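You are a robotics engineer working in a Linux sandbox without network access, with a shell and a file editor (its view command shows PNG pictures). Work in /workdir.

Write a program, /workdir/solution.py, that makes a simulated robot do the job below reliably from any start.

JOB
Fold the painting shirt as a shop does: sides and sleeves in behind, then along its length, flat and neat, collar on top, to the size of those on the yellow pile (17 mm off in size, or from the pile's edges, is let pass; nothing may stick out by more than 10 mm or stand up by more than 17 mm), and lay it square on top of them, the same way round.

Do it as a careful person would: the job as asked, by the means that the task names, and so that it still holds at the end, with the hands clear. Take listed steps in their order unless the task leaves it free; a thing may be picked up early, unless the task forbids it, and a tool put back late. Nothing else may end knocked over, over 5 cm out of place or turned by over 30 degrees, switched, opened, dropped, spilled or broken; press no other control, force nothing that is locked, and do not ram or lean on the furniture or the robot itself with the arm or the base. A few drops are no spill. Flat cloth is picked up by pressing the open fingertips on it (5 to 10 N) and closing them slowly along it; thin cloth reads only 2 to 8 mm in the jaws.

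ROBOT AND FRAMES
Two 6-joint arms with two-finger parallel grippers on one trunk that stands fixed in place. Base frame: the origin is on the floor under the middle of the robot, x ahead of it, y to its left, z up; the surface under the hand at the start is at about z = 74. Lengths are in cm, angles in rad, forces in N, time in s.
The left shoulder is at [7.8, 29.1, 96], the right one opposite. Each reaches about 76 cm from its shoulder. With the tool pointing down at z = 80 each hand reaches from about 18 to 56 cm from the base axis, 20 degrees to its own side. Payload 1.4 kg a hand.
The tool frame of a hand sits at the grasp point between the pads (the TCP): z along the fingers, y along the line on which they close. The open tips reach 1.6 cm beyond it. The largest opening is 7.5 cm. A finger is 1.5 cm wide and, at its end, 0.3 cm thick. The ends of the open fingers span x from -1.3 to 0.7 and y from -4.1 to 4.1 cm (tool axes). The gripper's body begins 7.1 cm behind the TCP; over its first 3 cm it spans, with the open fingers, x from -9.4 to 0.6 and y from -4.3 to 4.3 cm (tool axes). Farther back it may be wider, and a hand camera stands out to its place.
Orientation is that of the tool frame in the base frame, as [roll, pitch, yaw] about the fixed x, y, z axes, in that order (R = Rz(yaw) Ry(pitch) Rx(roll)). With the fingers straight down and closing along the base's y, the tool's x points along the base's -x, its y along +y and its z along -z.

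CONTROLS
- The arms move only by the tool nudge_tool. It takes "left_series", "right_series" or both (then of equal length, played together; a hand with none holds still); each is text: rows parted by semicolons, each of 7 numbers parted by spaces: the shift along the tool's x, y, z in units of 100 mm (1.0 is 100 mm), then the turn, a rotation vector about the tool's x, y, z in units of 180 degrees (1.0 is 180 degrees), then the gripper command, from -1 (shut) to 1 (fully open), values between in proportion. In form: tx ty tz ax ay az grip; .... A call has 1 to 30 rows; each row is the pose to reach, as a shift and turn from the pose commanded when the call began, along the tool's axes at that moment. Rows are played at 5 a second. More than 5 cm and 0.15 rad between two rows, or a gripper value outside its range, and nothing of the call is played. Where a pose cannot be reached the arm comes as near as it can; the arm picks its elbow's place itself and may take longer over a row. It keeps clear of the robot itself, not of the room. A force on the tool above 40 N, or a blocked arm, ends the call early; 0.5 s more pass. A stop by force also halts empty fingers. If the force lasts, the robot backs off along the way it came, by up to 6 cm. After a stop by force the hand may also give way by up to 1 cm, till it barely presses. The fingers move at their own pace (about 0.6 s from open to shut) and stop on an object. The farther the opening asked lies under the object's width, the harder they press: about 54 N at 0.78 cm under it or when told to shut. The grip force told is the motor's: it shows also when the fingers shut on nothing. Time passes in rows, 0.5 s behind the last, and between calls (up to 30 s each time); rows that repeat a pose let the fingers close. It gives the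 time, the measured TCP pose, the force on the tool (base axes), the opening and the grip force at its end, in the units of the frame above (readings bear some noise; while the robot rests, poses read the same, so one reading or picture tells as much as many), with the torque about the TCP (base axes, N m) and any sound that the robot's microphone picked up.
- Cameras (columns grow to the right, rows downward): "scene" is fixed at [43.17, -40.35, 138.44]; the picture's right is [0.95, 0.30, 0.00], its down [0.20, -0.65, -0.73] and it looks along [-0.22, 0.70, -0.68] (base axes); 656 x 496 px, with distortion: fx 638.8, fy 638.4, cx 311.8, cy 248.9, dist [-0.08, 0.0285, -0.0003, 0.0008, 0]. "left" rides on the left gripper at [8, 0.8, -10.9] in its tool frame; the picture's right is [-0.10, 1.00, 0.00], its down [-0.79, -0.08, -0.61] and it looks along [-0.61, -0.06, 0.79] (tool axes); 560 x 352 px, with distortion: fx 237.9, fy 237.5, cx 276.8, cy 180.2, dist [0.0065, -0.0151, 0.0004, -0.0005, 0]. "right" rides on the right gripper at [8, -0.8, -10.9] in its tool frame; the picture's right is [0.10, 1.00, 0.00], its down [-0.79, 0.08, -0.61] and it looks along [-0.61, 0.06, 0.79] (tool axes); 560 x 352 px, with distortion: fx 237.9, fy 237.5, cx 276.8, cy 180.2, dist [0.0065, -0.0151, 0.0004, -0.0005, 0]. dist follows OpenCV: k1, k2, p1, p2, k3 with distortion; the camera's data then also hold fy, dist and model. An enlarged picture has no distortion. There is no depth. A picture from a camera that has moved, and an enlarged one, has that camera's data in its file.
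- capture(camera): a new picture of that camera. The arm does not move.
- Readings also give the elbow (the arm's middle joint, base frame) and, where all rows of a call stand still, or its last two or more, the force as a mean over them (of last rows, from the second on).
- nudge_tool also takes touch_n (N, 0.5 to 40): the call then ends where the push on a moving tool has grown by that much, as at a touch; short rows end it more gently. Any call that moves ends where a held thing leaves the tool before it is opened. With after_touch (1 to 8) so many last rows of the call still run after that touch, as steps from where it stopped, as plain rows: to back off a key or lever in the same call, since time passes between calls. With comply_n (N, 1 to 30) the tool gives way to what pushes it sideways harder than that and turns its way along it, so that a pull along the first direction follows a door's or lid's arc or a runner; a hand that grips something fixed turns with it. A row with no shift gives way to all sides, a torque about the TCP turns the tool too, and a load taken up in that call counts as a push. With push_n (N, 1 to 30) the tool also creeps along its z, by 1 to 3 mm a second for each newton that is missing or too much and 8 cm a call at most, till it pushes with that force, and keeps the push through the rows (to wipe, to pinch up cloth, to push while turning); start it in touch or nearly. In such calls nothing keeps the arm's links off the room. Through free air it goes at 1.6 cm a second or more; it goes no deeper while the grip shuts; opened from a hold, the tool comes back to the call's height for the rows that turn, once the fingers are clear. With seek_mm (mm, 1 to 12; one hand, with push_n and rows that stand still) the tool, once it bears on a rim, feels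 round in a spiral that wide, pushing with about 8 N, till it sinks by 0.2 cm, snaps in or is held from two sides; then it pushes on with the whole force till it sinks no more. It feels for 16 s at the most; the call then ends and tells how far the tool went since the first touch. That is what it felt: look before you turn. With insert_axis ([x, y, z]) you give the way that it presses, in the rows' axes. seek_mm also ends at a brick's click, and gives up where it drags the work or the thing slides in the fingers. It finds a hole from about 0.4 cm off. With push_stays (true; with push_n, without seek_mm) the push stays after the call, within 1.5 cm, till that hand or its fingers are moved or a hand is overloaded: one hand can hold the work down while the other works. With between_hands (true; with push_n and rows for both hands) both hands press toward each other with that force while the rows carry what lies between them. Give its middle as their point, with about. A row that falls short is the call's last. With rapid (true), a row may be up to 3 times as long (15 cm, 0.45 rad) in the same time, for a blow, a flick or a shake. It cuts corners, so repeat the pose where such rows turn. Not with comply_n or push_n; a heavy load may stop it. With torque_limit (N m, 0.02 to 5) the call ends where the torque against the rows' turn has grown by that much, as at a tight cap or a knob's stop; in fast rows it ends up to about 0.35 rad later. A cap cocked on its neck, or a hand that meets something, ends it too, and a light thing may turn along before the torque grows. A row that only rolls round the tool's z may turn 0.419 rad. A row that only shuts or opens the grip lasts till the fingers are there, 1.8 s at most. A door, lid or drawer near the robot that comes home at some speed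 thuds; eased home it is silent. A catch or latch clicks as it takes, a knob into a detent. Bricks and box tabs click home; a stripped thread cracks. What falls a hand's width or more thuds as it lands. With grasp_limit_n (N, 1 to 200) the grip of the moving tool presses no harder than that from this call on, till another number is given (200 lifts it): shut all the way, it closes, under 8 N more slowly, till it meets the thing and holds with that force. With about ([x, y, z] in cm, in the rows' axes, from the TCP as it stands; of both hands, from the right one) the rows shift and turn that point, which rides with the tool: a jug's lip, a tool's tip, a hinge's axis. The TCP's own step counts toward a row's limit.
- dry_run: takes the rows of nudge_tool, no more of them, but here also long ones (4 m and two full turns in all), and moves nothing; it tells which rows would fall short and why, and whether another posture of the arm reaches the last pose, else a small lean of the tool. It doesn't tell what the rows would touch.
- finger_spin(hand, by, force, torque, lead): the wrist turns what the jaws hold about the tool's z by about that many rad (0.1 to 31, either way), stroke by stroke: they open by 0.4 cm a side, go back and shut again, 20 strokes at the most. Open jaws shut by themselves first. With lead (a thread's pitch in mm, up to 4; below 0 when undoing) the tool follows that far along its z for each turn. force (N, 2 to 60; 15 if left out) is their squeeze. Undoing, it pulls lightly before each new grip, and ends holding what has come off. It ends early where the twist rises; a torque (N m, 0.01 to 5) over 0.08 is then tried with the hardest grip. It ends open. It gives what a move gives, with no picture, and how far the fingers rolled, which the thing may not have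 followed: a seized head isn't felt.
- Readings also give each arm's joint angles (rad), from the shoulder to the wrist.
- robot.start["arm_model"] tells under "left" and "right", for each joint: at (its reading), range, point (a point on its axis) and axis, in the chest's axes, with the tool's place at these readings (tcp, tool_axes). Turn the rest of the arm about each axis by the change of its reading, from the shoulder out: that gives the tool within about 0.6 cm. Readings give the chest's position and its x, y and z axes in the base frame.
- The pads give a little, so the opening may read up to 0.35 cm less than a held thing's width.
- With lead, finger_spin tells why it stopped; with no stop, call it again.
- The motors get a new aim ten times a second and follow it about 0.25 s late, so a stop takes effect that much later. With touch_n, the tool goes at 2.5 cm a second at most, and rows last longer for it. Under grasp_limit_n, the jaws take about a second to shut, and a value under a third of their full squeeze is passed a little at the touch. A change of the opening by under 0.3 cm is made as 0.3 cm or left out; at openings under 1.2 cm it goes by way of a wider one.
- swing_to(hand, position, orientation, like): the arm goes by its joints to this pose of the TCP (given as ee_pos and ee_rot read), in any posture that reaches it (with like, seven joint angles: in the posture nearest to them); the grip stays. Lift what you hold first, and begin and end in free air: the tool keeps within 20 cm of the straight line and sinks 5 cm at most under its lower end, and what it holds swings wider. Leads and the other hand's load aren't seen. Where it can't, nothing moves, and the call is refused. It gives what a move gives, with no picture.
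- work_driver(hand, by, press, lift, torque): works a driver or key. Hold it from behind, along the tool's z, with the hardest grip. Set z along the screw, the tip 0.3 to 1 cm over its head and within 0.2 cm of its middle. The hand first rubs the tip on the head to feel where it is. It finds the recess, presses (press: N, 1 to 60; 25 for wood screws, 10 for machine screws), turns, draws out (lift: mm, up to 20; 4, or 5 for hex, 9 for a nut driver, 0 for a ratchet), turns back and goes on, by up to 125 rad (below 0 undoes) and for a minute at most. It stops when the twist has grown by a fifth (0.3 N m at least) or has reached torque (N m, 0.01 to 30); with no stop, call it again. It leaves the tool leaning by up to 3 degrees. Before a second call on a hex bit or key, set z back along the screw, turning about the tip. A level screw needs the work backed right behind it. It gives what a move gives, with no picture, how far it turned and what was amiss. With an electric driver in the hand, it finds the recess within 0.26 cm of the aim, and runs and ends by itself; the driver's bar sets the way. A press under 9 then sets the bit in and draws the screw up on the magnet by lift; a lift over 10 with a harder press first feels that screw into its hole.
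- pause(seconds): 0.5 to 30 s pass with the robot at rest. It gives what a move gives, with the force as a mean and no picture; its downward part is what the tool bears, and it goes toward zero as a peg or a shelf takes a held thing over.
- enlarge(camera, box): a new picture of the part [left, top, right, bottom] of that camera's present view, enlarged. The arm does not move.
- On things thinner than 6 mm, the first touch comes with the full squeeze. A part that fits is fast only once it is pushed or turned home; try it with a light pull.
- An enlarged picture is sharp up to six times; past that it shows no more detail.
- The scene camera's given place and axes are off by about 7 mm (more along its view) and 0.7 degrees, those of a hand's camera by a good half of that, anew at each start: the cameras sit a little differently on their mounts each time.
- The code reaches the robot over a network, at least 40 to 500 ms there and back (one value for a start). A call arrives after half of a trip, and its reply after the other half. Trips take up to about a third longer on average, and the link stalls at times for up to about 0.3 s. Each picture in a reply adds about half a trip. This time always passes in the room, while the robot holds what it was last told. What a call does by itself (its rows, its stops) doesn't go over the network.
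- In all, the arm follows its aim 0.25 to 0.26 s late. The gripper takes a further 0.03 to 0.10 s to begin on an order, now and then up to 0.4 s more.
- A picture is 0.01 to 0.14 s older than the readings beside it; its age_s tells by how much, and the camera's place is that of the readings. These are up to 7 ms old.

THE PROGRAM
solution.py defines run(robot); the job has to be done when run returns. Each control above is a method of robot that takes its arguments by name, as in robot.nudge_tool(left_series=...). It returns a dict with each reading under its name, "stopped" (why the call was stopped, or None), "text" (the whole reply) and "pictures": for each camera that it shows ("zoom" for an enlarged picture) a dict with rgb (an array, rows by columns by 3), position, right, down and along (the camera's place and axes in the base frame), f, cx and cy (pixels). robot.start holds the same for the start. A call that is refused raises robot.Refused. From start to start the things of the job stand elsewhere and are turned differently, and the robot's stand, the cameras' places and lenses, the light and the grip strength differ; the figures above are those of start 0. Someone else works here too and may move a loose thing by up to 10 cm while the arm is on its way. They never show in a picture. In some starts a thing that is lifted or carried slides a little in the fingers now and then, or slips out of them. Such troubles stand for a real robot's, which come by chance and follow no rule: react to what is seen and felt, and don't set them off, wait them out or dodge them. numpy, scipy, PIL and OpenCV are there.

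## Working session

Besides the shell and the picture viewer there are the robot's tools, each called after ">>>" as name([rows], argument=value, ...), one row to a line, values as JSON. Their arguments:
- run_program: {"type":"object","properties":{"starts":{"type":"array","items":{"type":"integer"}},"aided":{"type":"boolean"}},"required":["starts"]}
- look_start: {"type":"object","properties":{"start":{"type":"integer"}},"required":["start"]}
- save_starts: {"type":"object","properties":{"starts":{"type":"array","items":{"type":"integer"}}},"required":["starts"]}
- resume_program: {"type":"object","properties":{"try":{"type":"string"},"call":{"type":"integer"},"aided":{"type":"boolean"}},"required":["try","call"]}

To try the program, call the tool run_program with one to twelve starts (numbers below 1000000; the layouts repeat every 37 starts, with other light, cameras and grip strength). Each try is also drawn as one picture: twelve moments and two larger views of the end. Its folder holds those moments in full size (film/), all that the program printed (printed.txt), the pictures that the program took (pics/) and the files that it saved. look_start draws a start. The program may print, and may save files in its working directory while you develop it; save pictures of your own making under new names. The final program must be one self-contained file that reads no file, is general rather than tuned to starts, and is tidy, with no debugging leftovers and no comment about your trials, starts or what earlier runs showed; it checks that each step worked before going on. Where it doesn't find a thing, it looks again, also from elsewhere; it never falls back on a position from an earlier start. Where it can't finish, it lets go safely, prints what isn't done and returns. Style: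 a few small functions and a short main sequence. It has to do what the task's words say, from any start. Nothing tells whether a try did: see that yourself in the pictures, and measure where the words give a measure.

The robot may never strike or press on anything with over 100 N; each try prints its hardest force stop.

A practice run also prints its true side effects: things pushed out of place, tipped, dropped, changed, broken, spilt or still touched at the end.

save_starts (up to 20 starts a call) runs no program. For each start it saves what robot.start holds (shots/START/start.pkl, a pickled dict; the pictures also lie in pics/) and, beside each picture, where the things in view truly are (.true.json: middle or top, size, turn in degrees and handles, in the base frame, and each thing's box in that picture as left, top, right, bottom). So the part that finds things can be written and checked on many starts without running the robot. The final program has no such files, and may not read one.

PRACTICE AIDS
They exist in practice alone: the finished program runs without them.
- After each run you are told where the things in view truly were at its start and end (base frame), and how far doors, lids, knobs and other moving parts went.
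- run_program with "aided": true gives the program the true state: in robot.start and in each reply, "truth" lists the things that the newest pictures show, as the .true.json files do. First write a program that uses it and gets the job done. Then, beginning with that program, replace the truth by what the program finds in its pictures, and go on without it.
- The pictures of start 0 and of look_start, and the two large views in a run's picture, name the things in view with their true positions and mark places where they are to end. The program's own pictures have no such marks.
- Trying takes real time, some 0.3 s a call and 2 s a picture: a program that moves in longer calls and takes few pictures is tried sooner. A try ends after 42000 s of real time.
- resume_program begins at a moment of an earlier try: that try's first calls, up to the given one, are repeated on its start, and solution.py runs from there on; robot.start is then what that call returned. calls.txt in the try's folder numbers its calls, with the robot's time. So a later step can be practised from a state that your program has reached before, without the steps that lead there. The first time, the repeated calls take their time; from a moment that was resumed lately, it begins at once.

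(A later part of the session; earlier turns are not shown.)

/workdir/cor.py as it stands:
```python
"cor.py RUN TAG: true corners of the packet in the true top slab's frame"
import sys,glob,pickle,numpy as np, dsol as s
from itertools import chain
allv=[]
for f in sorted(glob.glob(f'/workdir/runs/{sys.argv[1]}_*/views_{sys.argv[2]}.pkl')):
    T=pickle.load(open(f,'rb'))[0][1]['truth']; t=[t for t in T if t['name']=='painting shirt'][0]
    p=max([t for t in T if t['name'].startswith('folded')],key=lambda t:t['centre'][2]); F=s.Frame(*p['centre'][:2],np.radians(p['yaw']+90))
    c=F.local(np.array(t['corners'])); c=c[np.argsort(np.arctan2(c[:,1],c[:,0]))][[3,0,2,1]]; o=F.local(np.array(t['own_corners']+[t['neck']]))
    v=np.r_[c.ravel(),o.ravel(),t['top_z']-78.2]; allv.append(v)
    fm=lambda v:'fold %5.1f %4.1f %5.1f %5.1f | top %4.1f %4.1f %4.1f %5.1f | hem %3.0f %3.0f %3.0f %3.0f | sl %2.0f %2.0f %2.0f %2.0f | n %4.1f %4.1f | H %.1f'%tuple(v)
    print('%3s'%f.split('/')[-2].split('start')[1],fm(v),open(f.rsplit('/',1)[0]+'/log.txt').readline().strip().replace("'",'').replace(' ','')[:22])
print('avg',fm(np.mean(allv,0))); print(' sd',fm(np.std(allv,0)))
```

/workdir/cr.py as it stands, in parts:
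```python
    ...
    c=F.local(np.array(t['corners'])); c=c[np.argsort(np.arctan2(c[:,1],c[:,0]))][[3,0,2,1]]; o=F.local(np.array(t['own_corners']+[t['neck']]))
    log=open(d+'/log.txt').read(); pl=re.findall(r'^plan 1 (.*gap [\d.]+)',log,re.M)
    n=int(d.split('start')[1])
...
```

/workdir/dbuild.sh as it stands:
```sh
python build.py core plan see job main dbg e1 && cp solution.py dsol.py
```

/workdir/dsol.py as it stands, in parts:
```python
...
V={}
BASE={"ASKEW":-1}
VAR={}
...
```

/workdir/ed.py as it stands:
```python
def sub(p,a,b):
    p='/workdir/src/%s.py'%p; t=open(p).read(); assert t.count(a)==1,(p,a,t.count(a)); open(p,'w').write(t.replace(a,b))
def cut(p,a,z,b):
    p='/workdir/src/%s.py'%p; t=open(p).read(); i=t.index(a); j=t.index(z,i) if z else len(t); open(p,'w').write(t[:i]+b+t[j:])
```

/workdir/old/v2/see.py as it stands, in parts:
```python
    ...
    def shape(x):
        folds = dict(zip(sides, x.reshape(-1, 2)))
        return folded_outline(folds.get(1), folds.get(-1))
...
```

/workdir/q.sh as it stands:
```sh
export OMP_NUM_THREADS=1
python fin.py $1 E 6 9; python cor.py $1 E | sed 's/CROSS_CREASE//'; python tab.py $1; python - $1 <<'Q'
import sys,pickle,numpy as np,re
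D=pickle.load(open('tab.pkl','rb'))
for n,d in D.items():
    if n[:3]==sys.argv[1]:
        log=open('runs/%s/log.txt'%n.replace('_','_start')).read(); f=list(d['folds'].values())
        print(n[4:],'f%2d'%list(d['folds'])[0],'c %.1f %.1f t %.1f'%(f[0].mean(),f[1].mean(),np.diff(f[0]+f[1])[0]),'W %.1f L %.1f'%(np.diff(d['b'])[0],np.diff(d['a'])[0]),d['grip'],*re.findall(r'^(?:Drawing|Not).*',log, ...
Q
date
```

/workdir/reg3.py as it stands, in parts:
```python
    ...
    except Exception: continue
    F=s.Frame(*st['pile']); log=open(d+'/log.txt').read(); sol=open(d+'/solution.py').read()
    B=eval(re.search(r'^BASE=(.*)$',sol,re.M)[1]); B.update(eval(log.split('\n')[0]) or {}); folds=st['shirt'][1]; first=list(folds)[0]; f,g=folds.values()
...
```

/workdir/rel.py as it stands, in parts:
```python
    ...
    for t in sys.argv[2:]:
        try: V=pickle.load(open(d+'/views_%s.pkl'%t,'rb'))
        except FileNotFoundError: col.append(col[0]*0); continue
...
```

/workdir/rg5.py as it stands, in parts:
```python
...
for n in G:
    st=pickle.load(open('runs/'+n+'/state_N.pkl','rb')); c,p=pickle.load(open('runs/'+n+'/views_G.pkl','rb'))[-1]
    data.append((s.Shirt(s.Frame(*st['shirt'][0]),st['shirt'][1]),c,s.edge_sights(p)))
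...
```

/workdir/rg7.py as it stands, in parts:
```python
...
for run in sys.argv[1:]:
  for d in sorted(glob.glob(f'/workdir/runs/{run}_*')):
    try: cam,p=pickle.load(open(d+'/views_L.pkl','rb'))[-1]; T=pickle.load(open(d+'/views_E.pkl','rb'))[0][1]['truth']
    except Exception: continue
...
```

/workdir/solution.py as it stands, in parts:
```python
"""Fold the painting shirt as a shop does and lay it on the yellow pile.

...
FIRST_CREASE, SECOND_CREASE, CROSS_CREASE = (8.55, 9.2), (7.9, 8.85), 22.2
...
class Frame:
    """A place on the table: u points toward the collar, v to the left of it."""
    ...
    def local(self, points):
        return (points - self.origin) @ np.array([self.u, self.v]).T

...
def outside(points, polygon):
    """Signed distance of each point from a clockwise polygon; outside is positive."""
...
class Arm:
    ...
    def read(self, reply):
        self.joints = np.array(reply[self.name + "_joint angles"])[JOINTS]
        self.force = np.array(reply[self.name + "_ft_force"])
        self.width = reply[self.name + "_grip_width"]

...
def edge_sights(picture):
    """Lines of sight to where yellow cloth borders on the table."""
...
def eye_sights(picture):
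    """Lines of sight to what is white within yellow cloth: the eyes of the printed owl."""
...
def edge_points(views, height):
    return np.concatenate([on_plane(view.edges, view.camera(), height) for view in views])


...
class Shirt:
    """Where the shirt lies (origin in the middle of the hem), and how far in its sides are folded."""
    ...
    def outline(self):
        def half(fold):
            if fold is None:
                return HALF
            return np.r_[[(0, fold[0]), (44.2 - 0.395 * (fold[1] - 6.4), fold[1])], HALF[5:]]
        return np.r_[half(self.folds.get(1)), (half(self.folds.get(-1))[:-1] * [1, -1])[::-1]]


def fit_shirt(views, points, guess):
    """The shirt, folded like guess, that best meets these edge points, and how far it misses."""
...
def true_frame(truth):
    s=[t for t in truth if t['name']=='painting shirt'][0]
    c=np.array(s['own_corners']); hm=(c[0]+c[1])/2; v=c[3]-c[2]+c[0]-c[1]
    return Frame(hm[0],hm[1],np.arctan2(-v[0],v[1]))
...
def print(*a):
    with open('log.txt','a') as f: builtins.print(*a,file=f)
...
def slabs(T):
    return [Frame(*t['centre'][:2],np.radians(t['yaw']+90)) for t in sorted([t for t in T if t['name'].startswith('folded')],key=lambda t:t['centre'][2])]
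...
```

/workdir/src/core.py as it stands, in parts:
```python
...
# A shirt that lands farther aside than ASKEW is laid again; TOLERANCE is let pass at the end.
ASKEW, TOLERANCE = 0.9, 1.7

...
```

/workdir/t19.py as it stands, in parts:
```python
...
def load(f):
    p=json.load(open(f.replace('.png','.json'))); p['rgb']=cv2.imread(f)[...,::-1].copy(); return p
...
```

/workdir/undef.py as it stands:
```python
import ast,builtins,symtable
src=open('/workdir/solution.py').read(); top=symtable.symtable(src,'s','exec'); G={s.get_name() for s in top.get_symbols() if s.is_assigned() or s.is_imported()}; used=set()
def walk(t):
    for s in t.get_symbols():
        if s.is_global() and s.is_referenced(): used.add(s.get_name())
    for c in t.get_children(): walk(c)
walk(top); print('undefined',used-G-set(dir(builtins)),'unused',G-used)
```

```bash
cd /workdir && export OMP_NUM_THREADS=1; cat > fw.py <<'E'
"fw.py RUNS: widths after each fold, refitted"
import sys,glob,pickle,re,numpy as np,dsol as s
s.print=lambda *a:None
class W:
    def __init__(v,c,p): v.c=c; v.edges=s.edge_sights(p); v.eyes=s.eye_sights(p)
    def camera(v): return v.c
R=[]; D=pickle.load(open('tab.pkl','rb'))
for run in sys.argv[1:]:
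  for d in sorted(glob.glob(f'runs/{run}_*')):
    try: st=pickle.load(open(d+'/state_N.pkl','rb')); E=pickle.load(open(d+'/views_E.pkl','rb')); tab=D[d[5:].replace('start','')]
    except Exception: continue
    log=open(d+'/log.txt').read(); src=open(d+'/solution.py').read(); c1,c2,_=eval(re.findall(r'^FIRST_CREASE.* = (.*)',src,re.M)[0]); first=next(iter(st['shirt'][1]))
    L=re.findall(r'^folds \[(.*?)\] (\S+) (\[.*?\]) \[(.*?)\]',log,re.M); r=dict(n=d[5:],first=first,k1h=c1[0],k1s=c1[1],k2h=c2[0],k2s=c2[1])
    for tag,k in (('A',1),('B',2)):
        l=[l for l in L if len(eval(l[2]))==k][-1]; S=s.Shirt(s.Frame(*map(float,l[0].split()),np.radians(float(l[1]))),dict(zip(eval(l[2]),np.array(l[3].split(),float).reshape(-1,2))))
        V=pickle.load(open(d+'/views_%s.pkl'%tag,'rb')); VV=[W(*x) for x in V]; pts=s.edge_points(VV,s.CLOTH+.2*k); pts=pts[s.outside(S.place.local(pts),S.outline())<3]; S,_=s.fit_shirt(VV,pts,S)
        q=S.place.local(pts)*[1,first]
        for nm,a in (('h',5),('m',21),('s',38)):
            e=q[(abs(q[:,0]-a)<2)]; r[tag+'1'+nm]=np.median(e[e[:,1]>5,1])
            if k==2 or a<25: r[tag+'2'+nm]=-np.median(e[e[:,1]<-5,1]); r[tag+'w'+nm]=r[tag+'1'+nm]+r[tag+'2'+nm]
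        t=[t for t in V[0][1]['truth'] if t['name']=='painting shirt'][0]; o=S.place.local(np.array(t['own_corners']))*[1,first]
        r[tag+'sl1'],r[tag+'sl2']=o[2:,1][::first*-1]; r[tag+'gap']=abs(o[0,1]-o[1,1])
    T=E[0][1]['truth']; t=[t for t in T if t['name']=='painting shirt'][0]; F=s.slabs(T)[-1]
    c=F.local(np.array(t['corners'])); c=c[np.argsort(np.arctan2(c[:,1],c[:,0]))][[3,0,2,1]]
    r.update(W=np.diff(tab['b'])[0],Wt=c[2,1]-c[3,1],Wf=c[0,1]-c[1,1],H=tab['H'],half={'059':3.7,'061':4.1,'062':4.1,'063':3.9}.get(run,3.85)); R.append(r)
pickle.dump(R,open('fw.pkl','wb'))
E
python fw.py 059 061 062 065; cat > fr.py <<'E'
import pickle,numpy as np
R=pickle.load(open('fw.pkl','rb'))
def reg(y,*xs):
    X=np.array([[r[x] for x in xs]+[1] for r in R]); Y=np.array([r[y] for r in R]); ok=np.isfinite(X).all(1)&np.isfinite(Y); X,Y=X[ok],Y[ok]; m=X.mean(0); m[-1]=0; X=X-m; w=np.linalg.lstsq(X,Y,rcond=None)[0]; e=np.sqrt(((Y-X@w)**2).sum()/(len(Y)-len(w))); se=e*np.sqrt(np.diag(np.linalg.inv(X.T@X)))
    print(y,'sd %.2f -> %.2f:'%(Y.std(),e),'%.2f'%w[-1],*['%+.2f(%.2f)*(%s-%.1f)'%(a,b,c,d) for a,b,c,d in zip(w,se,xs,m)])
if __name__=='__main__':
    for f in (1,-1): print(f,' '.join('%s %.1f/%.2f'%(k,np.nanmean(v:=[r[k] for r in R if r['first']==f]),np.nanstd(v)) for k in list(R[0])[2:]))
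    for x in 'hms': reg('Bw'+x,'A1'+x,'k2s','first')
    reg('Bwh','Awh','k2h'); reg('Bwm','Awm','k2s'); reg('Bws','A1s','Awm','k2s')
    reg('W','Bwh','Bwm','Bws','half'); reg('Wt','Bwh','Bwm','Bws','half','first'); reg('Wt','Bws','Bsl1','Bsl2'); reg('Wf','Bwm','half'); reg('Wt','A1s','Awm','Asl1','k2s'); reg('W','A1s','Awm','Asl1','k2s')
E
python fr.py
```

```text
1 k1h 8.4/0.11 k1s 8.9/0.31 k2h 7.7/0.17 k2s 8.6/0.35 A1h 7.8/0.38 A2h 16.7/0.10 Awh 24.5/0.42 A1m 8.3/0.33 A2m 16.6/0.32 Awm 24.8/0.44 A1s 8.8/0.41 Asl1 -5.4/1.30 Asl2 -25.4/0.43 Agap 17.6/0.91 B1h 8.8/0.51 B2h 8.3/0.64 Bwh 17.0/0.79 B1m 8.4/0.43 B2m 8.3/0.38 Bwm 16.7/0.49 B1s 8.9/0.62 B2s 8.2/0.37 Bws 17.0/0.57 Bsl1 -5.7/1.70 Bsl2 4.1/1.35 Bgap 3.4/1.37 W 18.7/0.68 Wt 17.0/0.98 Wf 16.4/0.55 H 3.0/0.31 half 3.9/0.17
-1 k1h 8.4/0.12 k1s 9.0/0.27 k2h 7.8/0.15 k2s 8.7/0.29 A1h 8.4/0.35 A2h 16.6/0.01 Awh 25.1/0.22 A1m 8.6/0.23 A2m 16.6/0.30 Awm 25.2/0.32 A1s 8.6/0.36 Asl1 -3.5/3.42 Asl2 -24.6/0.25 Agap 19.3/1.56 B1h 9.2/0.66 B2h 7.9/0.31 Bwh 17.1/0.60 B1m 8.7/0.51 B2m 7.7/0.20 Bwm 16.3/0.63 B1s 9.2/0.55 B2s 7.9/0.27 Bws 17.1/0.65 Bsl1 -3.1/4.58 Bsl2 5.0/1.12 Bgap 5.0/2.13 W 19.0/0.56 Wt 17.5/1.48 Wf 16.6/0.83 H 3.0/0.14 half 3.9/0.15
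Bwh sd 0.76 -> 0.73: 17.05 +0.80(0.28)*(A1h-7.9) +0.20(0.31)*(k2s-8.6) +0.25(0.18)*(first-0.7)
Bwm sd 0.53 -> 0.52: 16.66 +0.38(0.26)*(A1m-8.3) +0.02(0.24)*(k2s-8.6) +0.26(0.11)*(first-0.7)
Bws sd 0.59 -> 0.60: 17.05 +0.28(0.23)*(A1s-8.8) +0.13(0.27)*(k2s-8.6) -0.05(0.13)*(first-0.7)
Bwh sd 0.77 -> 0.76: 17.04 +0.48(0.27)*(Awh-24.5) +0.61(0.70)*(k2h-7.8)
Bwm sd 0.53 -> 0.55: 16.66 +0.08(0.19)*(Awm-24.9) +0.07(0.25)*(k2s-8.6)
Bws sd 0.59 -> 0.60: 17.05 +0.26(0.23)*(A1s-8.8) -0.02(0.22)*(Awm-24.9) +0.16(0.28)*(k2s-8.6)
W sd 0.67 -> 0.54: 18.77 +0.39(0.16)*(Bwh-17.1) -0.16(0.25)*(Bwm-16.7) +0.54(0.16)*(Bws-17.1) +0.43(0.46)*(half-3.9)
Wt sd 1.09 -> 0.66: 17.08 -0.28(0.21)*(Bwh-17.1) +0.29(0.35)*(Bwm-16.7) +1.46(0.20)*(Bws-17.1) +0.37(0.56)*(half-3.9) -0.30(0.15)*(first-0.7)
Wt sd 1.09 -> 0.67: 17.08 +1.38(0.19)*(Bws-17.1) +0.06(0.04)*(Bsl1--5.3) -0.03(0.08)*(Bsl2-4.2)
Wf sd 0.61 -> 0.50: 16.40 +0.60(0.14)*(Bwm-16.7) -1.08(0.42)*(half-3.9)
Wt sd 1.09 -> 1.02: 17.08 +0.48(0.39)*(A1s-8.8) +0.02(0.39)*(Awm-24.9) +0.21(0.08)*(Asl1--5.2) +0.23(0.47)*(k2s-8.6)
W sd 0.67 -> 0.65: 18.77 -0.02(0.25)*(A1s-8.8) +0.38(0.25)*(Awm-24.9) +0.06(0.05)*(Asl1--5.2) +0.29(0.30)*(k2s-8.6)
numpy/_core/fromnumeric.py:3860: RuntimeWarning: Mean of empty slice.
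  return _methods._mean(a, axis=axis, dtype=dtype,
numpy/_core/_methods.py:144: RuntimeWarning: invalid value encountered in scalar divide
  ret = ret.dtype.type(ret / rcount)
```

```bash
cd /workdir && export OMP_NUM_THREADS=1; python - <<'E'
from ed import *
sub('e1','BASE={"ASKEW":-1}','BASE={}')
sub('core','ASKEW, TOLERANCE = 0.9, 1.7','ASKEW, TOLERANCE = 0.7, 1.7')
E
bash dbuild.sh; python undef.py; python mock.py 14
```

```text
undefined {'STATE'} unused {'resume_rig', 'check0', 'true_frame', 'snap', 'sides'}

 14 1.1/1.3@22 g3 | 1.1/1.5@9 g4 | push to (49.0 -20.4 14) | 0.0/0.2@30 | 0.0/0.1@12 g8 | 1.0/1.0@0 g3 | 0.0/0.1@12 g8 | 0.0/0.1@12 g8 | 0.1/0.2@14 | 
```

>>> run_program(starts=[5154,5155,5156,5157,5158,5159,5160,5161,5162,5163,5164,5165], aided=true)

```text
start 5154: the program ran to its end; ended at 264 s after 162 calls; force stops 0; side effects: sh pile was pushed out of place; picture: runs/066_start5154/film.png
truly, at the start (base frame, cm): painting shirt middle [46.8, 12.1, 74.2], its own corners (two of the hem, then the upper outer ends) [[21.6, 25.5, 74.2], [26.1, -7.5, 74.2], [61.6, -11.4, 74.3], [54.8, 38.6, 74.3]], the middle of its top edge [66.9, 14.8, 74.2], 100% lying open; folded painting shirt middle [49.5, -32.7, 77.1], turned -78.0 degrees; folded painting shirt middle [50.6, -31.5, 75.0], turned -81.0 degrees
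truly, at the end (base frame, cm): painting shirt middle [44.4, -21.7, 79.2], its own corners (two of the hem, then the upper outer ends) [[55.3, -17.2, 78.5], [52.9, -24.6, 79.1], [48.7, -18.4, 79.4], [47.2, -28.0, 79.0]], the middle of its top edge [55.4, -23.3, 78.3], 27% lying open; folded painting shirt middle [46.5, -24.0, 77.1], turned -75.0 degrees; folded painting shirt middle [47.5, -23.0, 75.0], turned -76.0 degrees

start 5155: the program ran to its end; ended at 335 s after 158 calls; force stops 0; side effects: sh pile was pushed out of place; picture: runs/066_start5155/film.png
truly, at the start (base frame, cm): painting shirt middle [42.5, 4.7, 74.2], its own corners (two of the hem, then the upper outer ends) [[19.5, 21.5, 74.2], [19.2, -11.8, 74.2], [53.8, -20.6, 74.3], [54.2, 29.8, 74.3]], the middle of its top edge [62.8, 4.6, 74.2], 100% lying open; folded painting shirt middle [42.4, -41.3, 77.1], turned -108.0 degrees; folded painting shirt middle [43.4, -41.1, 75.0], turned -110.0 degrees
truly, at the end (base frame, cm): painting shirt middle [43.3, -29.2, 79.3], its own corners (two of the hem, then the upper outer ends) [[52.0, -23.0, 78.5], [51.2, -31.5, 78.6], [45.7, -23.5, 79.8], [47.4, -34.4, 79.1]], the middle of its top edge [55.0, -27.0, 78.3], 27% lying open; folded painting shirt middle [44.3, -28.8, 77.1], turned -78.0 degrees; folded painting shirt middle [45.3, -27.8, 75.0], turned -78.0 degrees

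start 5156: the program ran to its end; ended at 257 s after 150 calls; force stops 0; side effects: sh pile was pushed out of place; picture: runs/066_start5156/film.png
truly, at the start (base frame, cm): painting shirt middle [49.1, 2.1, 74.2], its own corners (two of the hem, then the upper outer ends) [[24.5, 16.5, 74.2], [27.6, -16.7, 74.2], [62.9, -22.0, 74.3], [58.2, 28.3, 74.3]], the middle of its top edge [69.3, 4.0, 74.2], 100% lying open; folded painting shirt middle [37.8, -43.6, 77.1], turned -78.0 degrees; folded painting shirt middle [38.8, -42.4, 75.0], turned -80.0 degrees
truly, at the end (base frame, cm): painting shirt middle [35.0, -34.8, 79.3], its own corners (two of the hem, then the upper outer ends) [[44.1, -30.6, 78.7], [44.6, -34.1, 78.9], [37.3, -31.1, 79.7], [40.3, -40.1, 79.2]], the middle of its top edge [46.0, -32.5, 78.3], 26% lying open; folded painting shirt middle [35.9, -34.9, 77.1], turned -75.0 degrees; folded painting shirt middle [36.9, -34.1, 75.0], turned -75.0 degrees

start 5157: the program ran to its end; ended at 279 s after 160 calls; force stops 0; side effects: sh pile was pushed out of place; picture: runs/066_start5157/film.png
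truly, at the start (base frame, cm): painting shirt middle [47.1, 0.0, 74.2], its own corners (two of the hem, then the upper outer ends) [[21.2, 11.9, 74.2], [27.6, -20.8, 74.2], [63.2, -22.5, 74.3], [53.5, 27.0, 74.3]], the middle of its top edge [67.0, 3.9, 74.2], 100% lying open; folded painting shirt middle [45.3, -45.6, 77.1], turned -114.0 degrees; folded painting shirt middle [46.2, -45.2, 75.0], turned -117.0 degrees
truly, at the end (base frame, cm): painting shirt middle [46.0, -27.2, 79.3], its own corners (two of the hem, then the upper outer ends) [[54.5, -20.9, 78.5], [55.1, -24.8, 79.1], [47.8, -22.2, 79.5], [51.6, -31.8, 79.1]], the middle of its top edge [56.0, -23.8, 78.6], 26% lying open; folded painting shirt middle [46.6, -27.1, 77.1], turned -70.0 degrees; folded painting shirt middle [47.4, -26.8, 75.0], turned -72.0 degrees

start 5158: the program ran to its end; ended at 319 s after 160 calls; force stops 0; side effects: sh pile was pushed out of place; picture: runs/066_start5158/film.png
truly, at the start (base frame, cm): painting shirt middle [46.0, -1.4, 74.2], its own corners (two of the hem, then the upper outer ends) [[21.8, 13.6, 74.2], [24.1, -19.6, 74.2], [59.2, -25.7, 74.3], [55.7, 24.6, 74.3]], the middle of its top edge [66.2, 0.1, 74.2], 100% lying open; folded painting shirt middle [46.9, -48.3, 77.1], turned -115.0 degrees; folded painting shirt middle [47.8, -47.8, 75.0], turned -118.0 degrees
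truly, at the end (base frame, cm): painting shirt middle [51.1, -21.3, 79.2], its own corners (two of the hem, then the upper outer ends) [[60.5, -17.0, 78.6], [61.1, -23.4, 78.8], [54.0, -17.6, 79.5], [56.3, -25.0, 79.4]], the middle of its top edge [62.2, -22.1, 78.4], 27% lying open; folded painting shirt middle [52.3, -21.1, 77.1], turned -82.0 degrees; folded painting shirt middle [53.3, -20.1, 75.0], turned -82.0 degrees

start 5159: the program ran to its end; ended at 289 s after 154 calls; force stops 0; side effects: sh pile was pushed out of place; picture: runs/066_start5159/film.png
truly, at the start (base frame, cm): painting shirt middle [46.9, 1.8, 74.2], its own corners (two of the hem, then the upper outer ends) [[22.3, 16.2, 74.2], [25.4, -16.9, 74.2], [60.7, -22.3, 74.3], [56.0, 28.0, 74.3]], the middle of its top edge [67.1, 3.7, 74.2], 100% lying open; folded painting shirt middle [31.0, -31.7, 77.1], turned -89.0 degrees; folded painting shirt middle [32.0, -31.4, 75.0], turned -92.0 degrees
truly, at the end (base frame, cm): painting shirt middle [30.8, -25.0, 79.4], its own corners (two of the hem, then the upper outer ends) [[40.3, -24.5, 78.4], [39.7, -27.2, 78.6], [34.1, -22.5, 79.9], [33.0, -28.4, 79.1]], the middle of its top edge [41.8, -24.9, 78.8], 25% lying open; folded painting shirt middle [31.3, -25.5, 77.1], turned -94.0 degrees; folded painting shirt middle [32.2, -25.6, 75.0], turned -94.0 degrees

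start 5160: the program ran to its end; ended at 275 s after 156 calls; force stops 0; side effects: sh pile was pushed out of place; picture: runs/066_start5160/film.png
truly, at the start (base frame, cm): painting shirt middle [46.2, 0.1, 74.2], its own corners (two of the hem, then the upper outer ends) [[19.0, 8.8, 74.2], [29.3, -22.9, 74.2], [64.8, -20.4, 74.3], [49.3, 27.6, 74.3]], the middle of its top edge [65.5, 6.3, 74.2], 100% lying open; folded painting shirt middle [34.7, -46.4, 77.1], turned -107.0 degrees; folded painting shirt middle [35.7, -46.3, 75.0], turned -109.0 degrees
truly, at the end (base frame, cm): painting shirt middle [35.2, -36.8, 79.3], its own corners (two of the hem, then the upper outer ends) [[43.2, -30.5, 78.5], [44.9, -38.4, 78.6], [40.0, -31.9, 79.9], [39.8, -36.8, 78.7]], the middle of its top edge [46.5, -37.6, 78.3], 29% lying open; folded painting shirt middle [36.5, -37.1, 77.1], turned -84.0 degrees; folded painting shirt middle [37.7, -36.3, 75.0], turned -85.0 degrees

start 5161: the program ran to its end; ended at 301 s after 156 calls; force stops 0; side effects: sh pile was pushed out of place; picture: runs/066_start5161/film.png
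truly, at the start (base frame, cm): painting shirt middle [52.3, 10.9, 74.2], its own corners (two of the hem, then the upper outer ends) [[27.7, 25.3, 74.2], [30.8, -7.8, 74.2], [66.0, -13.2, 74.3], [61.4, 37.0, 74.3]], the middle of its top edge [72.5, 12.7, 74.2], 100% lying open; folded painting shirt middle [45.1, -35.5, 77.1], turned -97.0 degrees; folded painting shirt middle [46.1, -35.8, 75.0], turned -99.0 degrees
truly, at the end (base frame, cm): painting shirt middle [44.2, -30.0, 79.3], its own corners (two of the hem, then the upper outer ends) [[53.4, -25.7, 78.6], [53.5, -32.1, 78.9], [46.5, -25.9, 79.5], [47.3, -35.5, 79.0]], the middle of its top edge [54.6, -29.6, 78.6], 25% lying open; folded painting shirt middle [45.6, -29.3, 77.1], turned -80.0 degrees; folded painting shirt middle [46.7, -28.8, 75.0], turned -83.0 degrees

start 5162: the program ran to its end; ended at 267 s after 154 calls; force stops 0; side effects: sh pile was pushed out of place; picture: runs/066_start5162/film.png
truly, at the start (base frame, cm): painting shirt middle [50.9, 6.9, 74.2], its own corners (two of the hem, then the upper outer ends) [[25.8, 20.3, 74.2], [30.2, -12.7, 74.2], [65.6, -16.6, 74.3], [58.9, 33.4, 74.3]], the middle of its top edge [71.0, 9.6, 74.2], 100% lying open; folded painting shirt middle [40.7, -43.8, 77.1], turned -68.0 degrees; folded painting shirt middle [41.5, -43.0, 75.0], turned -71.0 degrees
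truly, at the end (base frame, cm): painting shirt middle [36.0, -35.7, 79.2], its own corners (two of the hem, then the upper outer ends) [[44.9, -29.4, 78.6], [46.4, -35.6, 78.5], [38.3, -30.0, 80.0], [40.6, -39.0, 79.5]], the middle of its top edge [46.7, -33.7, 78.3], 27% lying open; folded painting shirt middle [37.2, -35.4, 77.1], turned -76.0 degrees; folded painting shirt middle [38.3, -34.5, 75.0], turned -76.0 degrees

start 5163: the program ran to its end; ended at 248 s after 130 calls; force stops 0; side effects: none; picture: runs/066_start5163/film.png
truly, at the start (base frame, cm): painting shirt middle [42.2, 13.9, 74.2], its own corners (two of the hem, then the upper outer ends) [[20.3, 32.2, 74.2], [17.9, -1.0, 74.2], [51.8, -12.1, 74.3], [55.5, 38.2, 74.3]], the middle of its top edge [62.4, 12.4, 74.2], 100% lying open; folded painting shirt middle [36.1, -37.0, 77.1], turned -87.0 degrees; folded painting shirt middle [37.2, -36.4, 75.0], turned -90.0 degrees
truly, at the end (base frame, cm): painting shirt middle [35.3, -36.9, 79.3], its own corners (two of the hem, then the upper outer ends) [[44.7, -33.9, 78.6], [45.0, -39.8, 78.4], [39.6, -32.5, 79.2], [39.1, -41.1, 79.9]], the middle of its top edge [46.0, -35.8, 78.3], 27% lying open; folded painting shirt middle [36.1, -37.0, 77.1], turned -87.0 degrees; folded painting shirt middle [37.2, -36.4, 75.0], turned -90.0 degrees

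start 5164: the program ran to its end; ended at 295 s after 160 calls; force stops 0; side effects: none; picture: runs/066_start5164/film.png
truly, at the start (base frame, cm): painting shirt middle [50.7, 8.5, 74.2], its own corners (two of the hem, then the upper outer ends) [[23.8, 18.1, 74.2], [33.0, -13.9, 74.2], [68.7, -12.6, 74.3], [54.7, 35.8, 74.2]], the middle of its top edge [70.2, 14.1, 74.2], 100% lying open; folded painting shirt middle [41.0, -35.5, 77.1], turned -60.0 degrees; folded painting shirt middle [41.6, -35.0, 75.0], turned -62.0 degrees
truly, at the end (base frame, cm): painting shirt middle [38.5, -33.5, 79.3], its own corners (two of the hem, then the upper outer ends) [[46.9, -25.1, 79.0], [46.5, -31.9, 78.7], [40.6, -26.1, 79.6], [43.5, -37.6, 79.6]], the middle of its top edge [48.4, -27.9, 78.5], 27% lying open; folded painting shirt middle [39.6, -32.9, 77.1], turned -65.0 degrees; folded painting shirt middle [40.4, -32.7, 75.0], turned -65.0 degrees

start 5165: the program ran to its end; ended at 262 s after 155 calls; force stops 0; side effects: sh pile was pushed out of place; picture: runs/066_start5165/film.png
truly, at the start (base frame, cm): painting shirt middle [45.9, 0.9, 74.2], its own corners (two of the hem, then the upper outer ends) [[20.2, 13.3, 74.2], [26.0, -19.5, 74.2], [61.6, -22.0, 74.3], [52.9, 27.8, 74.3]], the middle of its top edge [65.9, 4.4, 74.2], 100% lying open; folded painting shirt middle [32.9, -40.6, 77.1], turned -112.0 degrees; folded painting shirt middle [33.8, -40.2, 75.0], turned -115.0 degrees
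truly, at the end (base frame, cm): painting shirt middle [34.2, -34.8, 79.3], its own corners (two of the hem, then the upper outer ends) [[43.1, -35.4, 79.2], [42.7, -39.7, 78.8], [37.9, -31.1, 79.4], [36.7, -41.0, 79.5]], the middle of its top edge [45.1, -36.1, 78.4], 26% lying open; folded painting shirt middle [35.0, -34.9, 77.1], turned -95.0 degrees; folded painting shirt middle [36.0, -35.2, 75.0], turned -96.0 degrees
```

```bash
cd /workdir && export OMP_NUM_THREADS=1; cat > as.py <<'E'
import glob,re,sys,numpy as np
for d in sorted(glob.glob('runs/%s_*'%sys.argv[1])):
    log=open(d+'/log.txt').read(); o=d[-4:]+' '+re.findall(r'^collar.*',log,re.M)[-1]+' '+re.findall(r'^owl.*',log,re.M)[-1]+re.findall(r'^pile N .* err (\(.*?\))',log,re.M)[-1]
    for a,c in re.findall(r'^aside (\S+)\nL corners (.*) top',log,re.M):
        c=np.array(eval(c)); o+=' | as %4s neck %4.1f %4.1f hem %4.1f %4.1f gap %.1f'%(a,*c[4],*c[:2].mean(0),c[0,1]-c[1,1])
    print(o)
E
bash q.sh 066; python as.py 066
```

```text
5154 fold  -7.2 12.5 -13.6  -0.9 | top 11.4  6.8  5.0  -9.3 | hem  10   4   6  -2 | sl  4  5 -0 -4 | n  8.8 -1.6 | H 3.2 None
5155 fold  -9.9  8.8  -9.7  -9.2 | top  9.9  8.5 10.1  -9.4 | hem   9   4   6  -4 | sl  2  5  2 -6 | n 10.8 -0.5 | H 3.1 None
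5156 fold -10.2  8.5 -10.9  -7.4 | top  9.8  8.7 10.1  -8.2 | hem   9   2   9  -1 | sl  2  3  3 -6 | n 10.4 -0.3 | H 3.0 None
5157 fold -10.0  8.6  -9.9  -8.4 | top  9.3  8.9 10.3  -8.2 | hem  10   3   9  -1 | sl  3  4  3 -6 | n 10.0 -0.1 | H 2.8 None
5158 fold -10.1  8.9 -11.4  -8.1 | top  9.8  7.7  8.5 -10.3 | hem   9   3   8  -4 | sl  2  3  3 -4 | n  9.7 -2.4 | H 2.8 None
5159 fold  -9.8  8.7  -9.6  -7.4 | top  8.9  9.9 10.6  -7.5 | hem   9   2   8  -1 | sl  3  3  2 -3 | n 10.4  1.3 | H 3.4 None
5160 fold -10.9  8.6 -10.8  -8.3 | top  7.8 11.2  9.4  -9.6 | hem   7   6   8  -2 | sl  4  5  3 -0 | n  9.9 -1.5 | H 3.3 None
5161 fold  -9.9  8.8 -11.7  -8.4 | top  9.8  6.3  8.5  -9.8 | hem   8   2   7  -4 | sl  1  3  1 -6 | n  8.8 -1.9 | H 3.3 None
5162 fold -10.4  8.9 -10.9  -8.7 | top  8.2  9.3  9.3  -9.6 | hem   9   4   9  -2 | sl  2  5  2 -4 | n  9.6 -0.6 | H 2.8 None
5163 fold -10.4  8.4  -9.5  -8.7 | top  9.2  9.3  8.7  -9.3 | hem   9   3   9  -3 | sl  4  4  3 -4 | n  9.9  0.7 | H 3.3 None
5164 fold -10.6  7.9 -10.8  -8.4 | top  9.4  8.8  9.5  -9.2 | hem  10   4   7  -2 | sl  4  6  2 -6 | n 10.1  0.8 | H 2.7 None
5165 fold -10.1  9.0 -10.3  -8.2 | top 10.1  8.1  9.7  -9.3 | hem   8   0   8  -4 | sl  3  4  2 -6 | n 10.2 -0.3 | H 2.9 None
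avg fold -10.0  9.0 -10.8  -7.7 | top  9.5  8.6  9.2  -9.1 | hem   9   3   8  -3 | sl  3  4  2 -5 | n  9.9 -0.5 | H 3.0
 sd fold   0.9  1.1   1.1   2.1 | top  0.9  1.3  1.4   0.8 | hem   1   1   1   1 | sl  1  1  1  2 | n  0.6  1.1 | H 0.2
272
5154 f 1 c 8.0 9.1 t -1.9 W 22.1 L 25.3 (0.68, 0.65) Not done: folding the shirt onto the pile; the shirt reaches too far over the pile's edges.
5155 f 1 c 8.7 8.4 t -0.9 W 18.7 L 22.7 (0.7, 0.7)
5156 f 1 c 8.1 8.4 t 0.5 W 18.3 L 22.4 (0.7, 0.85)
5157 f 1 c 8.4 8.5 t 0.1 W 18.7 L 22.6 (0.66, 0.85)
5158 f 1 c 8.4 9.5 t -0.4 W 20.5 L 22.8 (0.7, 0.7)
5159 f 1 c 8.4 7.9 t -0.6 W 18.6 L 23.0 (0.67, 0.7)
5160 f 1 c 9.7 8.1 t 0.9 W 21.1 L 22.5 (0.74, 0.67) Not done: folding the shirt onto the pile; the shirt reaches too far over the pile's edges.
5161 f 1 c 7.6 9.2 t -1.0 W 19.8 L 22.9 (0.73, 0.65)
5162 f 1 c 9.4 8.3 t 0.8 W 19.3 L 21.8 (0.67, 0.67)
5163 f-1 c 8.8 7.8 t -0.0 W 18.9 L 21.9 (0.7, 0.73)
5164 f 1 c 8.7 8.4 t -0.2 W 19.2 L 22.8 (0.66, 0.82)
5165 f 1 c 8.4 8.4 t 0.9 W 18.6 L 22.4 (0.72, 0.68)
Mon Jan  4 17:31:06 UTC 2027
5154 collar 309 0.3 10.6 owl [ 0.3 -0.4](0.6 -0.7 0) | as -0.9 neck  9.3 -1.1 hem  7.1  0.4 gap 7.3 | as  0.1 neck  9.0 -0.3 hem  8.1  1.8 gap 7.1
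5155 collar 275 -0.7 5.8 owl [ 0.7 -0.5](-0.5 -0.2 1) | as  0.4 neck  9.9 -0.3 hem  6.7  0.1 gap 8.2
5156 collar 296 0.7 -1.5 owl [ 0.3 -0.5](-0.0 -0.1 1) | as  0.3 neck  8.8  0.1 hem  7.9  0.4 gap 3.5
5157 collar 263 -0.8 -3.1 owl [ 1.1 -1.1](-1.0 -0.3 1) | as  0.6 neck  9.0  0.1 hem  8.6  1.5 gap 3.6
5158 collar 316 -0.1 4.7 owl [ 0.1 -0.5](-0.5 -0.4 1) | as -0.5 neck  8.6 -2.2 hem  7.6 -0.6 gap 6.4
5159 collar 274 -0.8 0.4 owl [ 0.5 -0.9](-0.9 -0.4 0) | as  0.6 neck  8.8  0.5 hem  7.8 -0.2 gap 3.1
5160 collar 305 -0.1 -1.0 owl [ 0.7 -1. ](-0.5 0.4 2) | as  0.7 neck  9.0 -0.8 hem  7.3  2.0 gap 7.9
5161 collar 288 -0.8 4.2 owl [ 1.  -0.6](-0.2 0.4 2) | as -0.5 neck  7.5 -1.3 hem  6.5 -0.6 gap 6.2
5162 collar 294 -0.3 3.8 owl [ 0.2 -0.7](0.2 -0.1 1) | as -0.0 neck  8.8 -0.4 hem  8.0  0.7 gap 6.2
5163 collar 287 -0.4 -2.3 owl [ 0.3 -0.8](-1.0 -0.3 1) | as  0.6 neck  8.8  0.8 hem  8.2  0.1 gap 5.5
5164 collar 265 -1.0 11.3 owl [ 0.4 -0.3](-0.5 -0.7 1) | as -0.8 neck  8.5  0.0 hem  7.1 -0.1 gap 5.6 | as -0.3 neck  8.8  1.0 hem  7.5  0.8 gap 5.7
5165 collar 299 -0.2 4.7 owl [ 0.4 -0.6](-0.7 0.0 1) | as -0.0 neck  8.2  0.1 hem  7.0 -1.9 gap 4.0
```

View /workdir/pics/C.png

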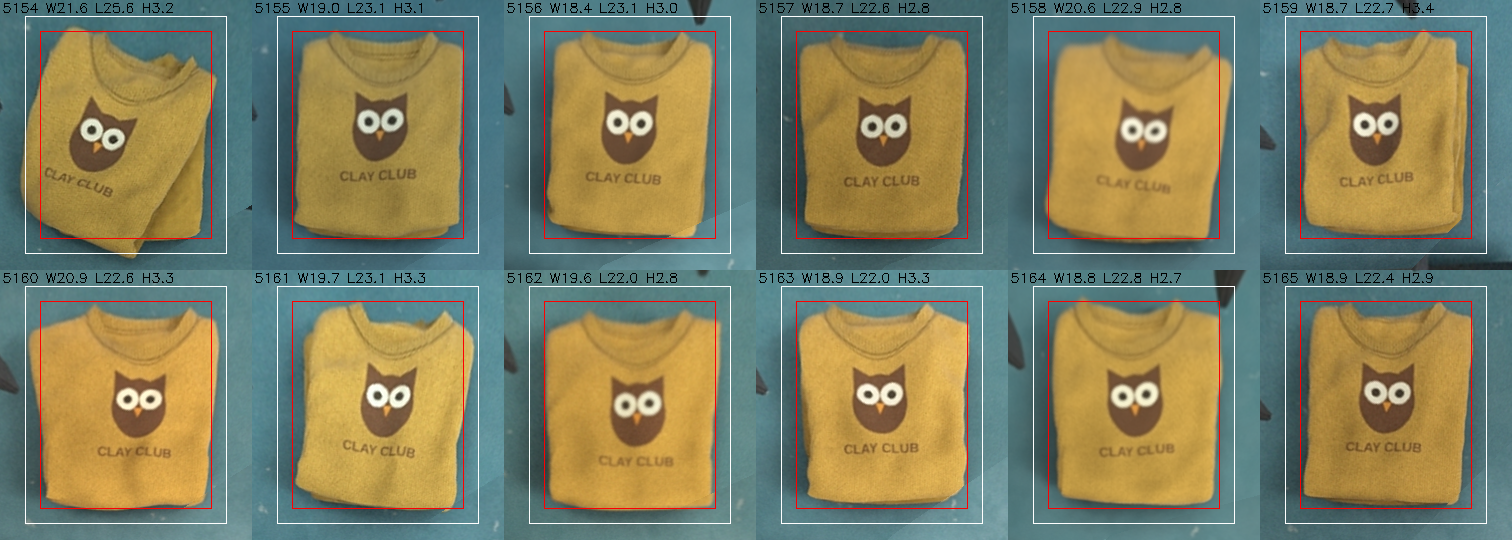

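```bash
cd /workdir; export OMP_NUM_THREADS=1; sed -n '/^N ends/,$p' runs/066_start5154/log.txt | cut -c1-260; tail -32 runs/066_start5154/calls.txt | tr '\n' ';'; python - <<'E'
import cv2,glob,numpy as np
F=sorted(glob.glob('runs/066_start5154/pics/*_right.png'))[-7:-1]
I=[cv2.imread(f) for f in F]
for i,f in zip(I,F): cv2.putText(i,f[-13:-10],(2,14),0,.5,(0,0,255))
cv2.imwrite('pics/T.png',np.vstack([np.hstack(I[i:i+3]) for i in range(0,6,3)]))
E
```

```text
N ends at 147.1
plan 1 0.0 0.0 12 0.0 gap 7.9
plan 1 0.7 0.7 0 0.0 gap 5.6
changed 0
press left 10.00 0.2 11.3 right 10.00 0.2 9.5
STOP stopped in row 7 (left hand): the held t hing left the tool; the commanded pose is now the measured one [(1.16, [-0.4, 0.6, 2.6]), (1.16, [3.3, 1.5, 1.9])]
shut 163.8 left 0.51 [-0.23 -0.33 -0.09] right 0.54 [-0.32  0.15 -0.21]
over left [0.02 0.14 1.9 ] right [ 0.14 -0.12  1.93]
press left 10.00 0.2 13.4 right 10.00 0.1 12.9
shut 174.0 left 0.68 [-0.21 -0.37 -0.11] right 0.65 [-0.05  0.28 -0.27]
deep left [ 0.04 -0.32  0.24] right [0.16 0.38 0.08]
collar 309 0.3 10.6
held [(0.65, [-0.2, -0.5, 0.0]), (0.65, [-0.3, 0.2, 0.5])]
owl [ 0.3 -0.4]
plan 1 0.0 0.1 12 0.0 gap 7.9
aside -0.9
L corners [[8.7, 4.1], [5.6, -3.2], [3.1, 3.0], [0.8, -5.8], [9.3, -1.1]] top 84.9
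plan 1 0.0 0.0 12 0.0 gap 7.9
aside 0.1
L corners [[9.2, 5.3], [6.9, -1.8], [3.0, 4.0], [2.1, -5.6], [9.0, -0.3]] top 84.8
plan 1 0.0 0.1 14 0.0 gap False
The pile with the shirt on it measures 25.3 by 22.1 cm.
Not done: folding the shirt onto the pile; the shirt reaches too far over the pile's edges.
E corners [[9.7, 4.9], [5.5, -1.6], [3.0, 5.5], [-0.9, -3.4], [8.2, -1.0]] top 81.4
real 2084.570419073105
131 174.0 s nudge_tool;132 174.1 s capture;133 180.9 s nudge_tool;134 180.9 s capture;135 184.9 s nudge_tool;136 185.0 s capture;137 189.0 s nudge_tool;138 189.1 s capture;139 192.4 s nudge_tool;140 192.5 s capture;141 194.4 s nudge_tool;142 196.0 s swing_to;143 197.2 s swing_to;144 199.1 s nudge_tool;145 200.7 s swing_to;146 207.4 s nudge_tool;147 214.0 s nudge_tool;148 220.6 s nudge_tool;149 227.2 s nudge_tool;150 233.8 s nudge_tool;151 240.4 s nudge_tool;152 247.0 s nudge_tool;153 253.5 s nudge_tool;154 257.6 s nudge_tool;155 258.8 s swing_to;156 259.8 s nudge_tool;157 260.9 s swing_to;158 261.0 s capture;159 262.3 s swing_to;160 262.4 s capture;161 263.5 s swing_to;162 263.6 s capture;
```

View /workdir/pics/T.png

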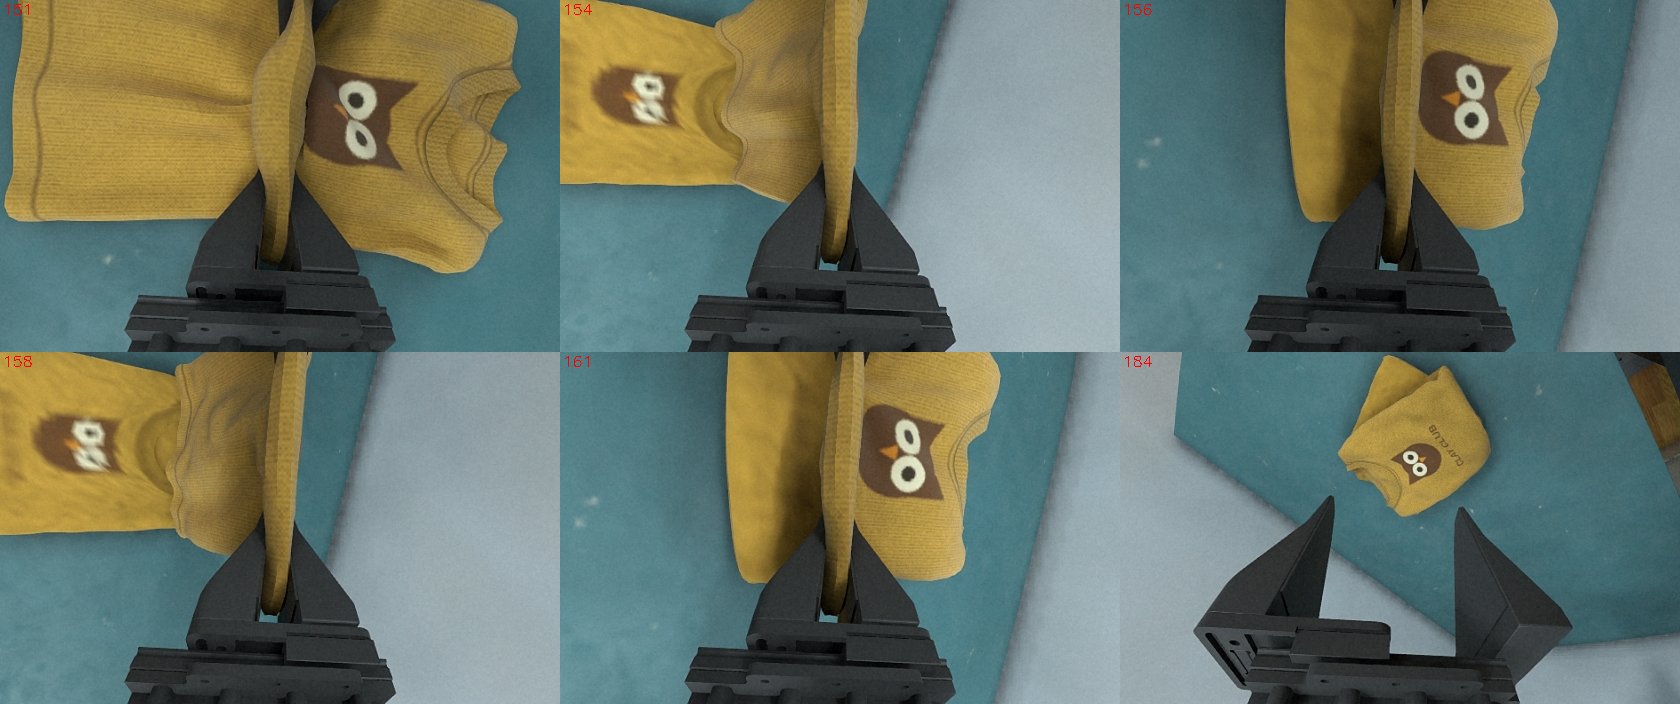

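```bash
cd /workdir && ls runs/066_start5154/film; python - <<'E'
import cv2,glob,numpy as np
F=sorted(glob.glob('runs/066_start5154/film/*.png'))[-4:]
I=[cv2.imread(f) for f in F]; I=[cv2.resize(i,(420,int(420*i.shape[0]/i.shape[1]))) for i in I]
cv2.imwrite('pics/T.png',np.hstack(I))
E
for d in runs/06[56]_*; do python - $d <<'E'
import sys,re
L=[l.split() for l in open(sys.argv[1]+'/calls.txt')]
t=[float(l[1]) for l in L]; k=[l[3] for l in L]
i=[i for i in range(len(k)-3) if k[i:i+4]==['capture','nudge_tool','swing_to','swing_to'] and t[i]>120][-1]
print(sys.argv[1][-4:],'%.1f'%(t[i+1]-t[i]),'(%.1f)'%(t[i]-t[i-1]),end='; ')
E
done
```

```text
00_0s.png
01_16s.png
02_35s.png
03_51s.png
04_76s.png
05_89s.png
06_116s.png
07_134s.png
08_157s.png
09_192s.png
10_247s.png
11_264s.png
5110 7.2 (0.3); 5143 3.0 (0.2); 5144 2.0 (0.2); 5145 2.5 (0.4); 5146 2.0 (0.1); 5147 2.2 (0.2); 5148 2.1 (0.2); 5149 2.1 (0.4); 5150 6.4 (0.1); 5151 1.9 (0.2); 5152 6.9 (0.1); 5153 10.6 (0.0); 5154 1.9 (0.1); 5155 8.2 (0.5); 5156 2.0 (0.1); 5157 2.0 (0.1); 5158 2.8 (0.5); 5159 5.8 (0.2); 5160 7.2 (0.2); 5161 7.5 (0.3); 5162 6.6 (0.1); 5163 2.0 (0.1); 5164 2.0 (0.2); 5165 11.2 (0.1); 
```

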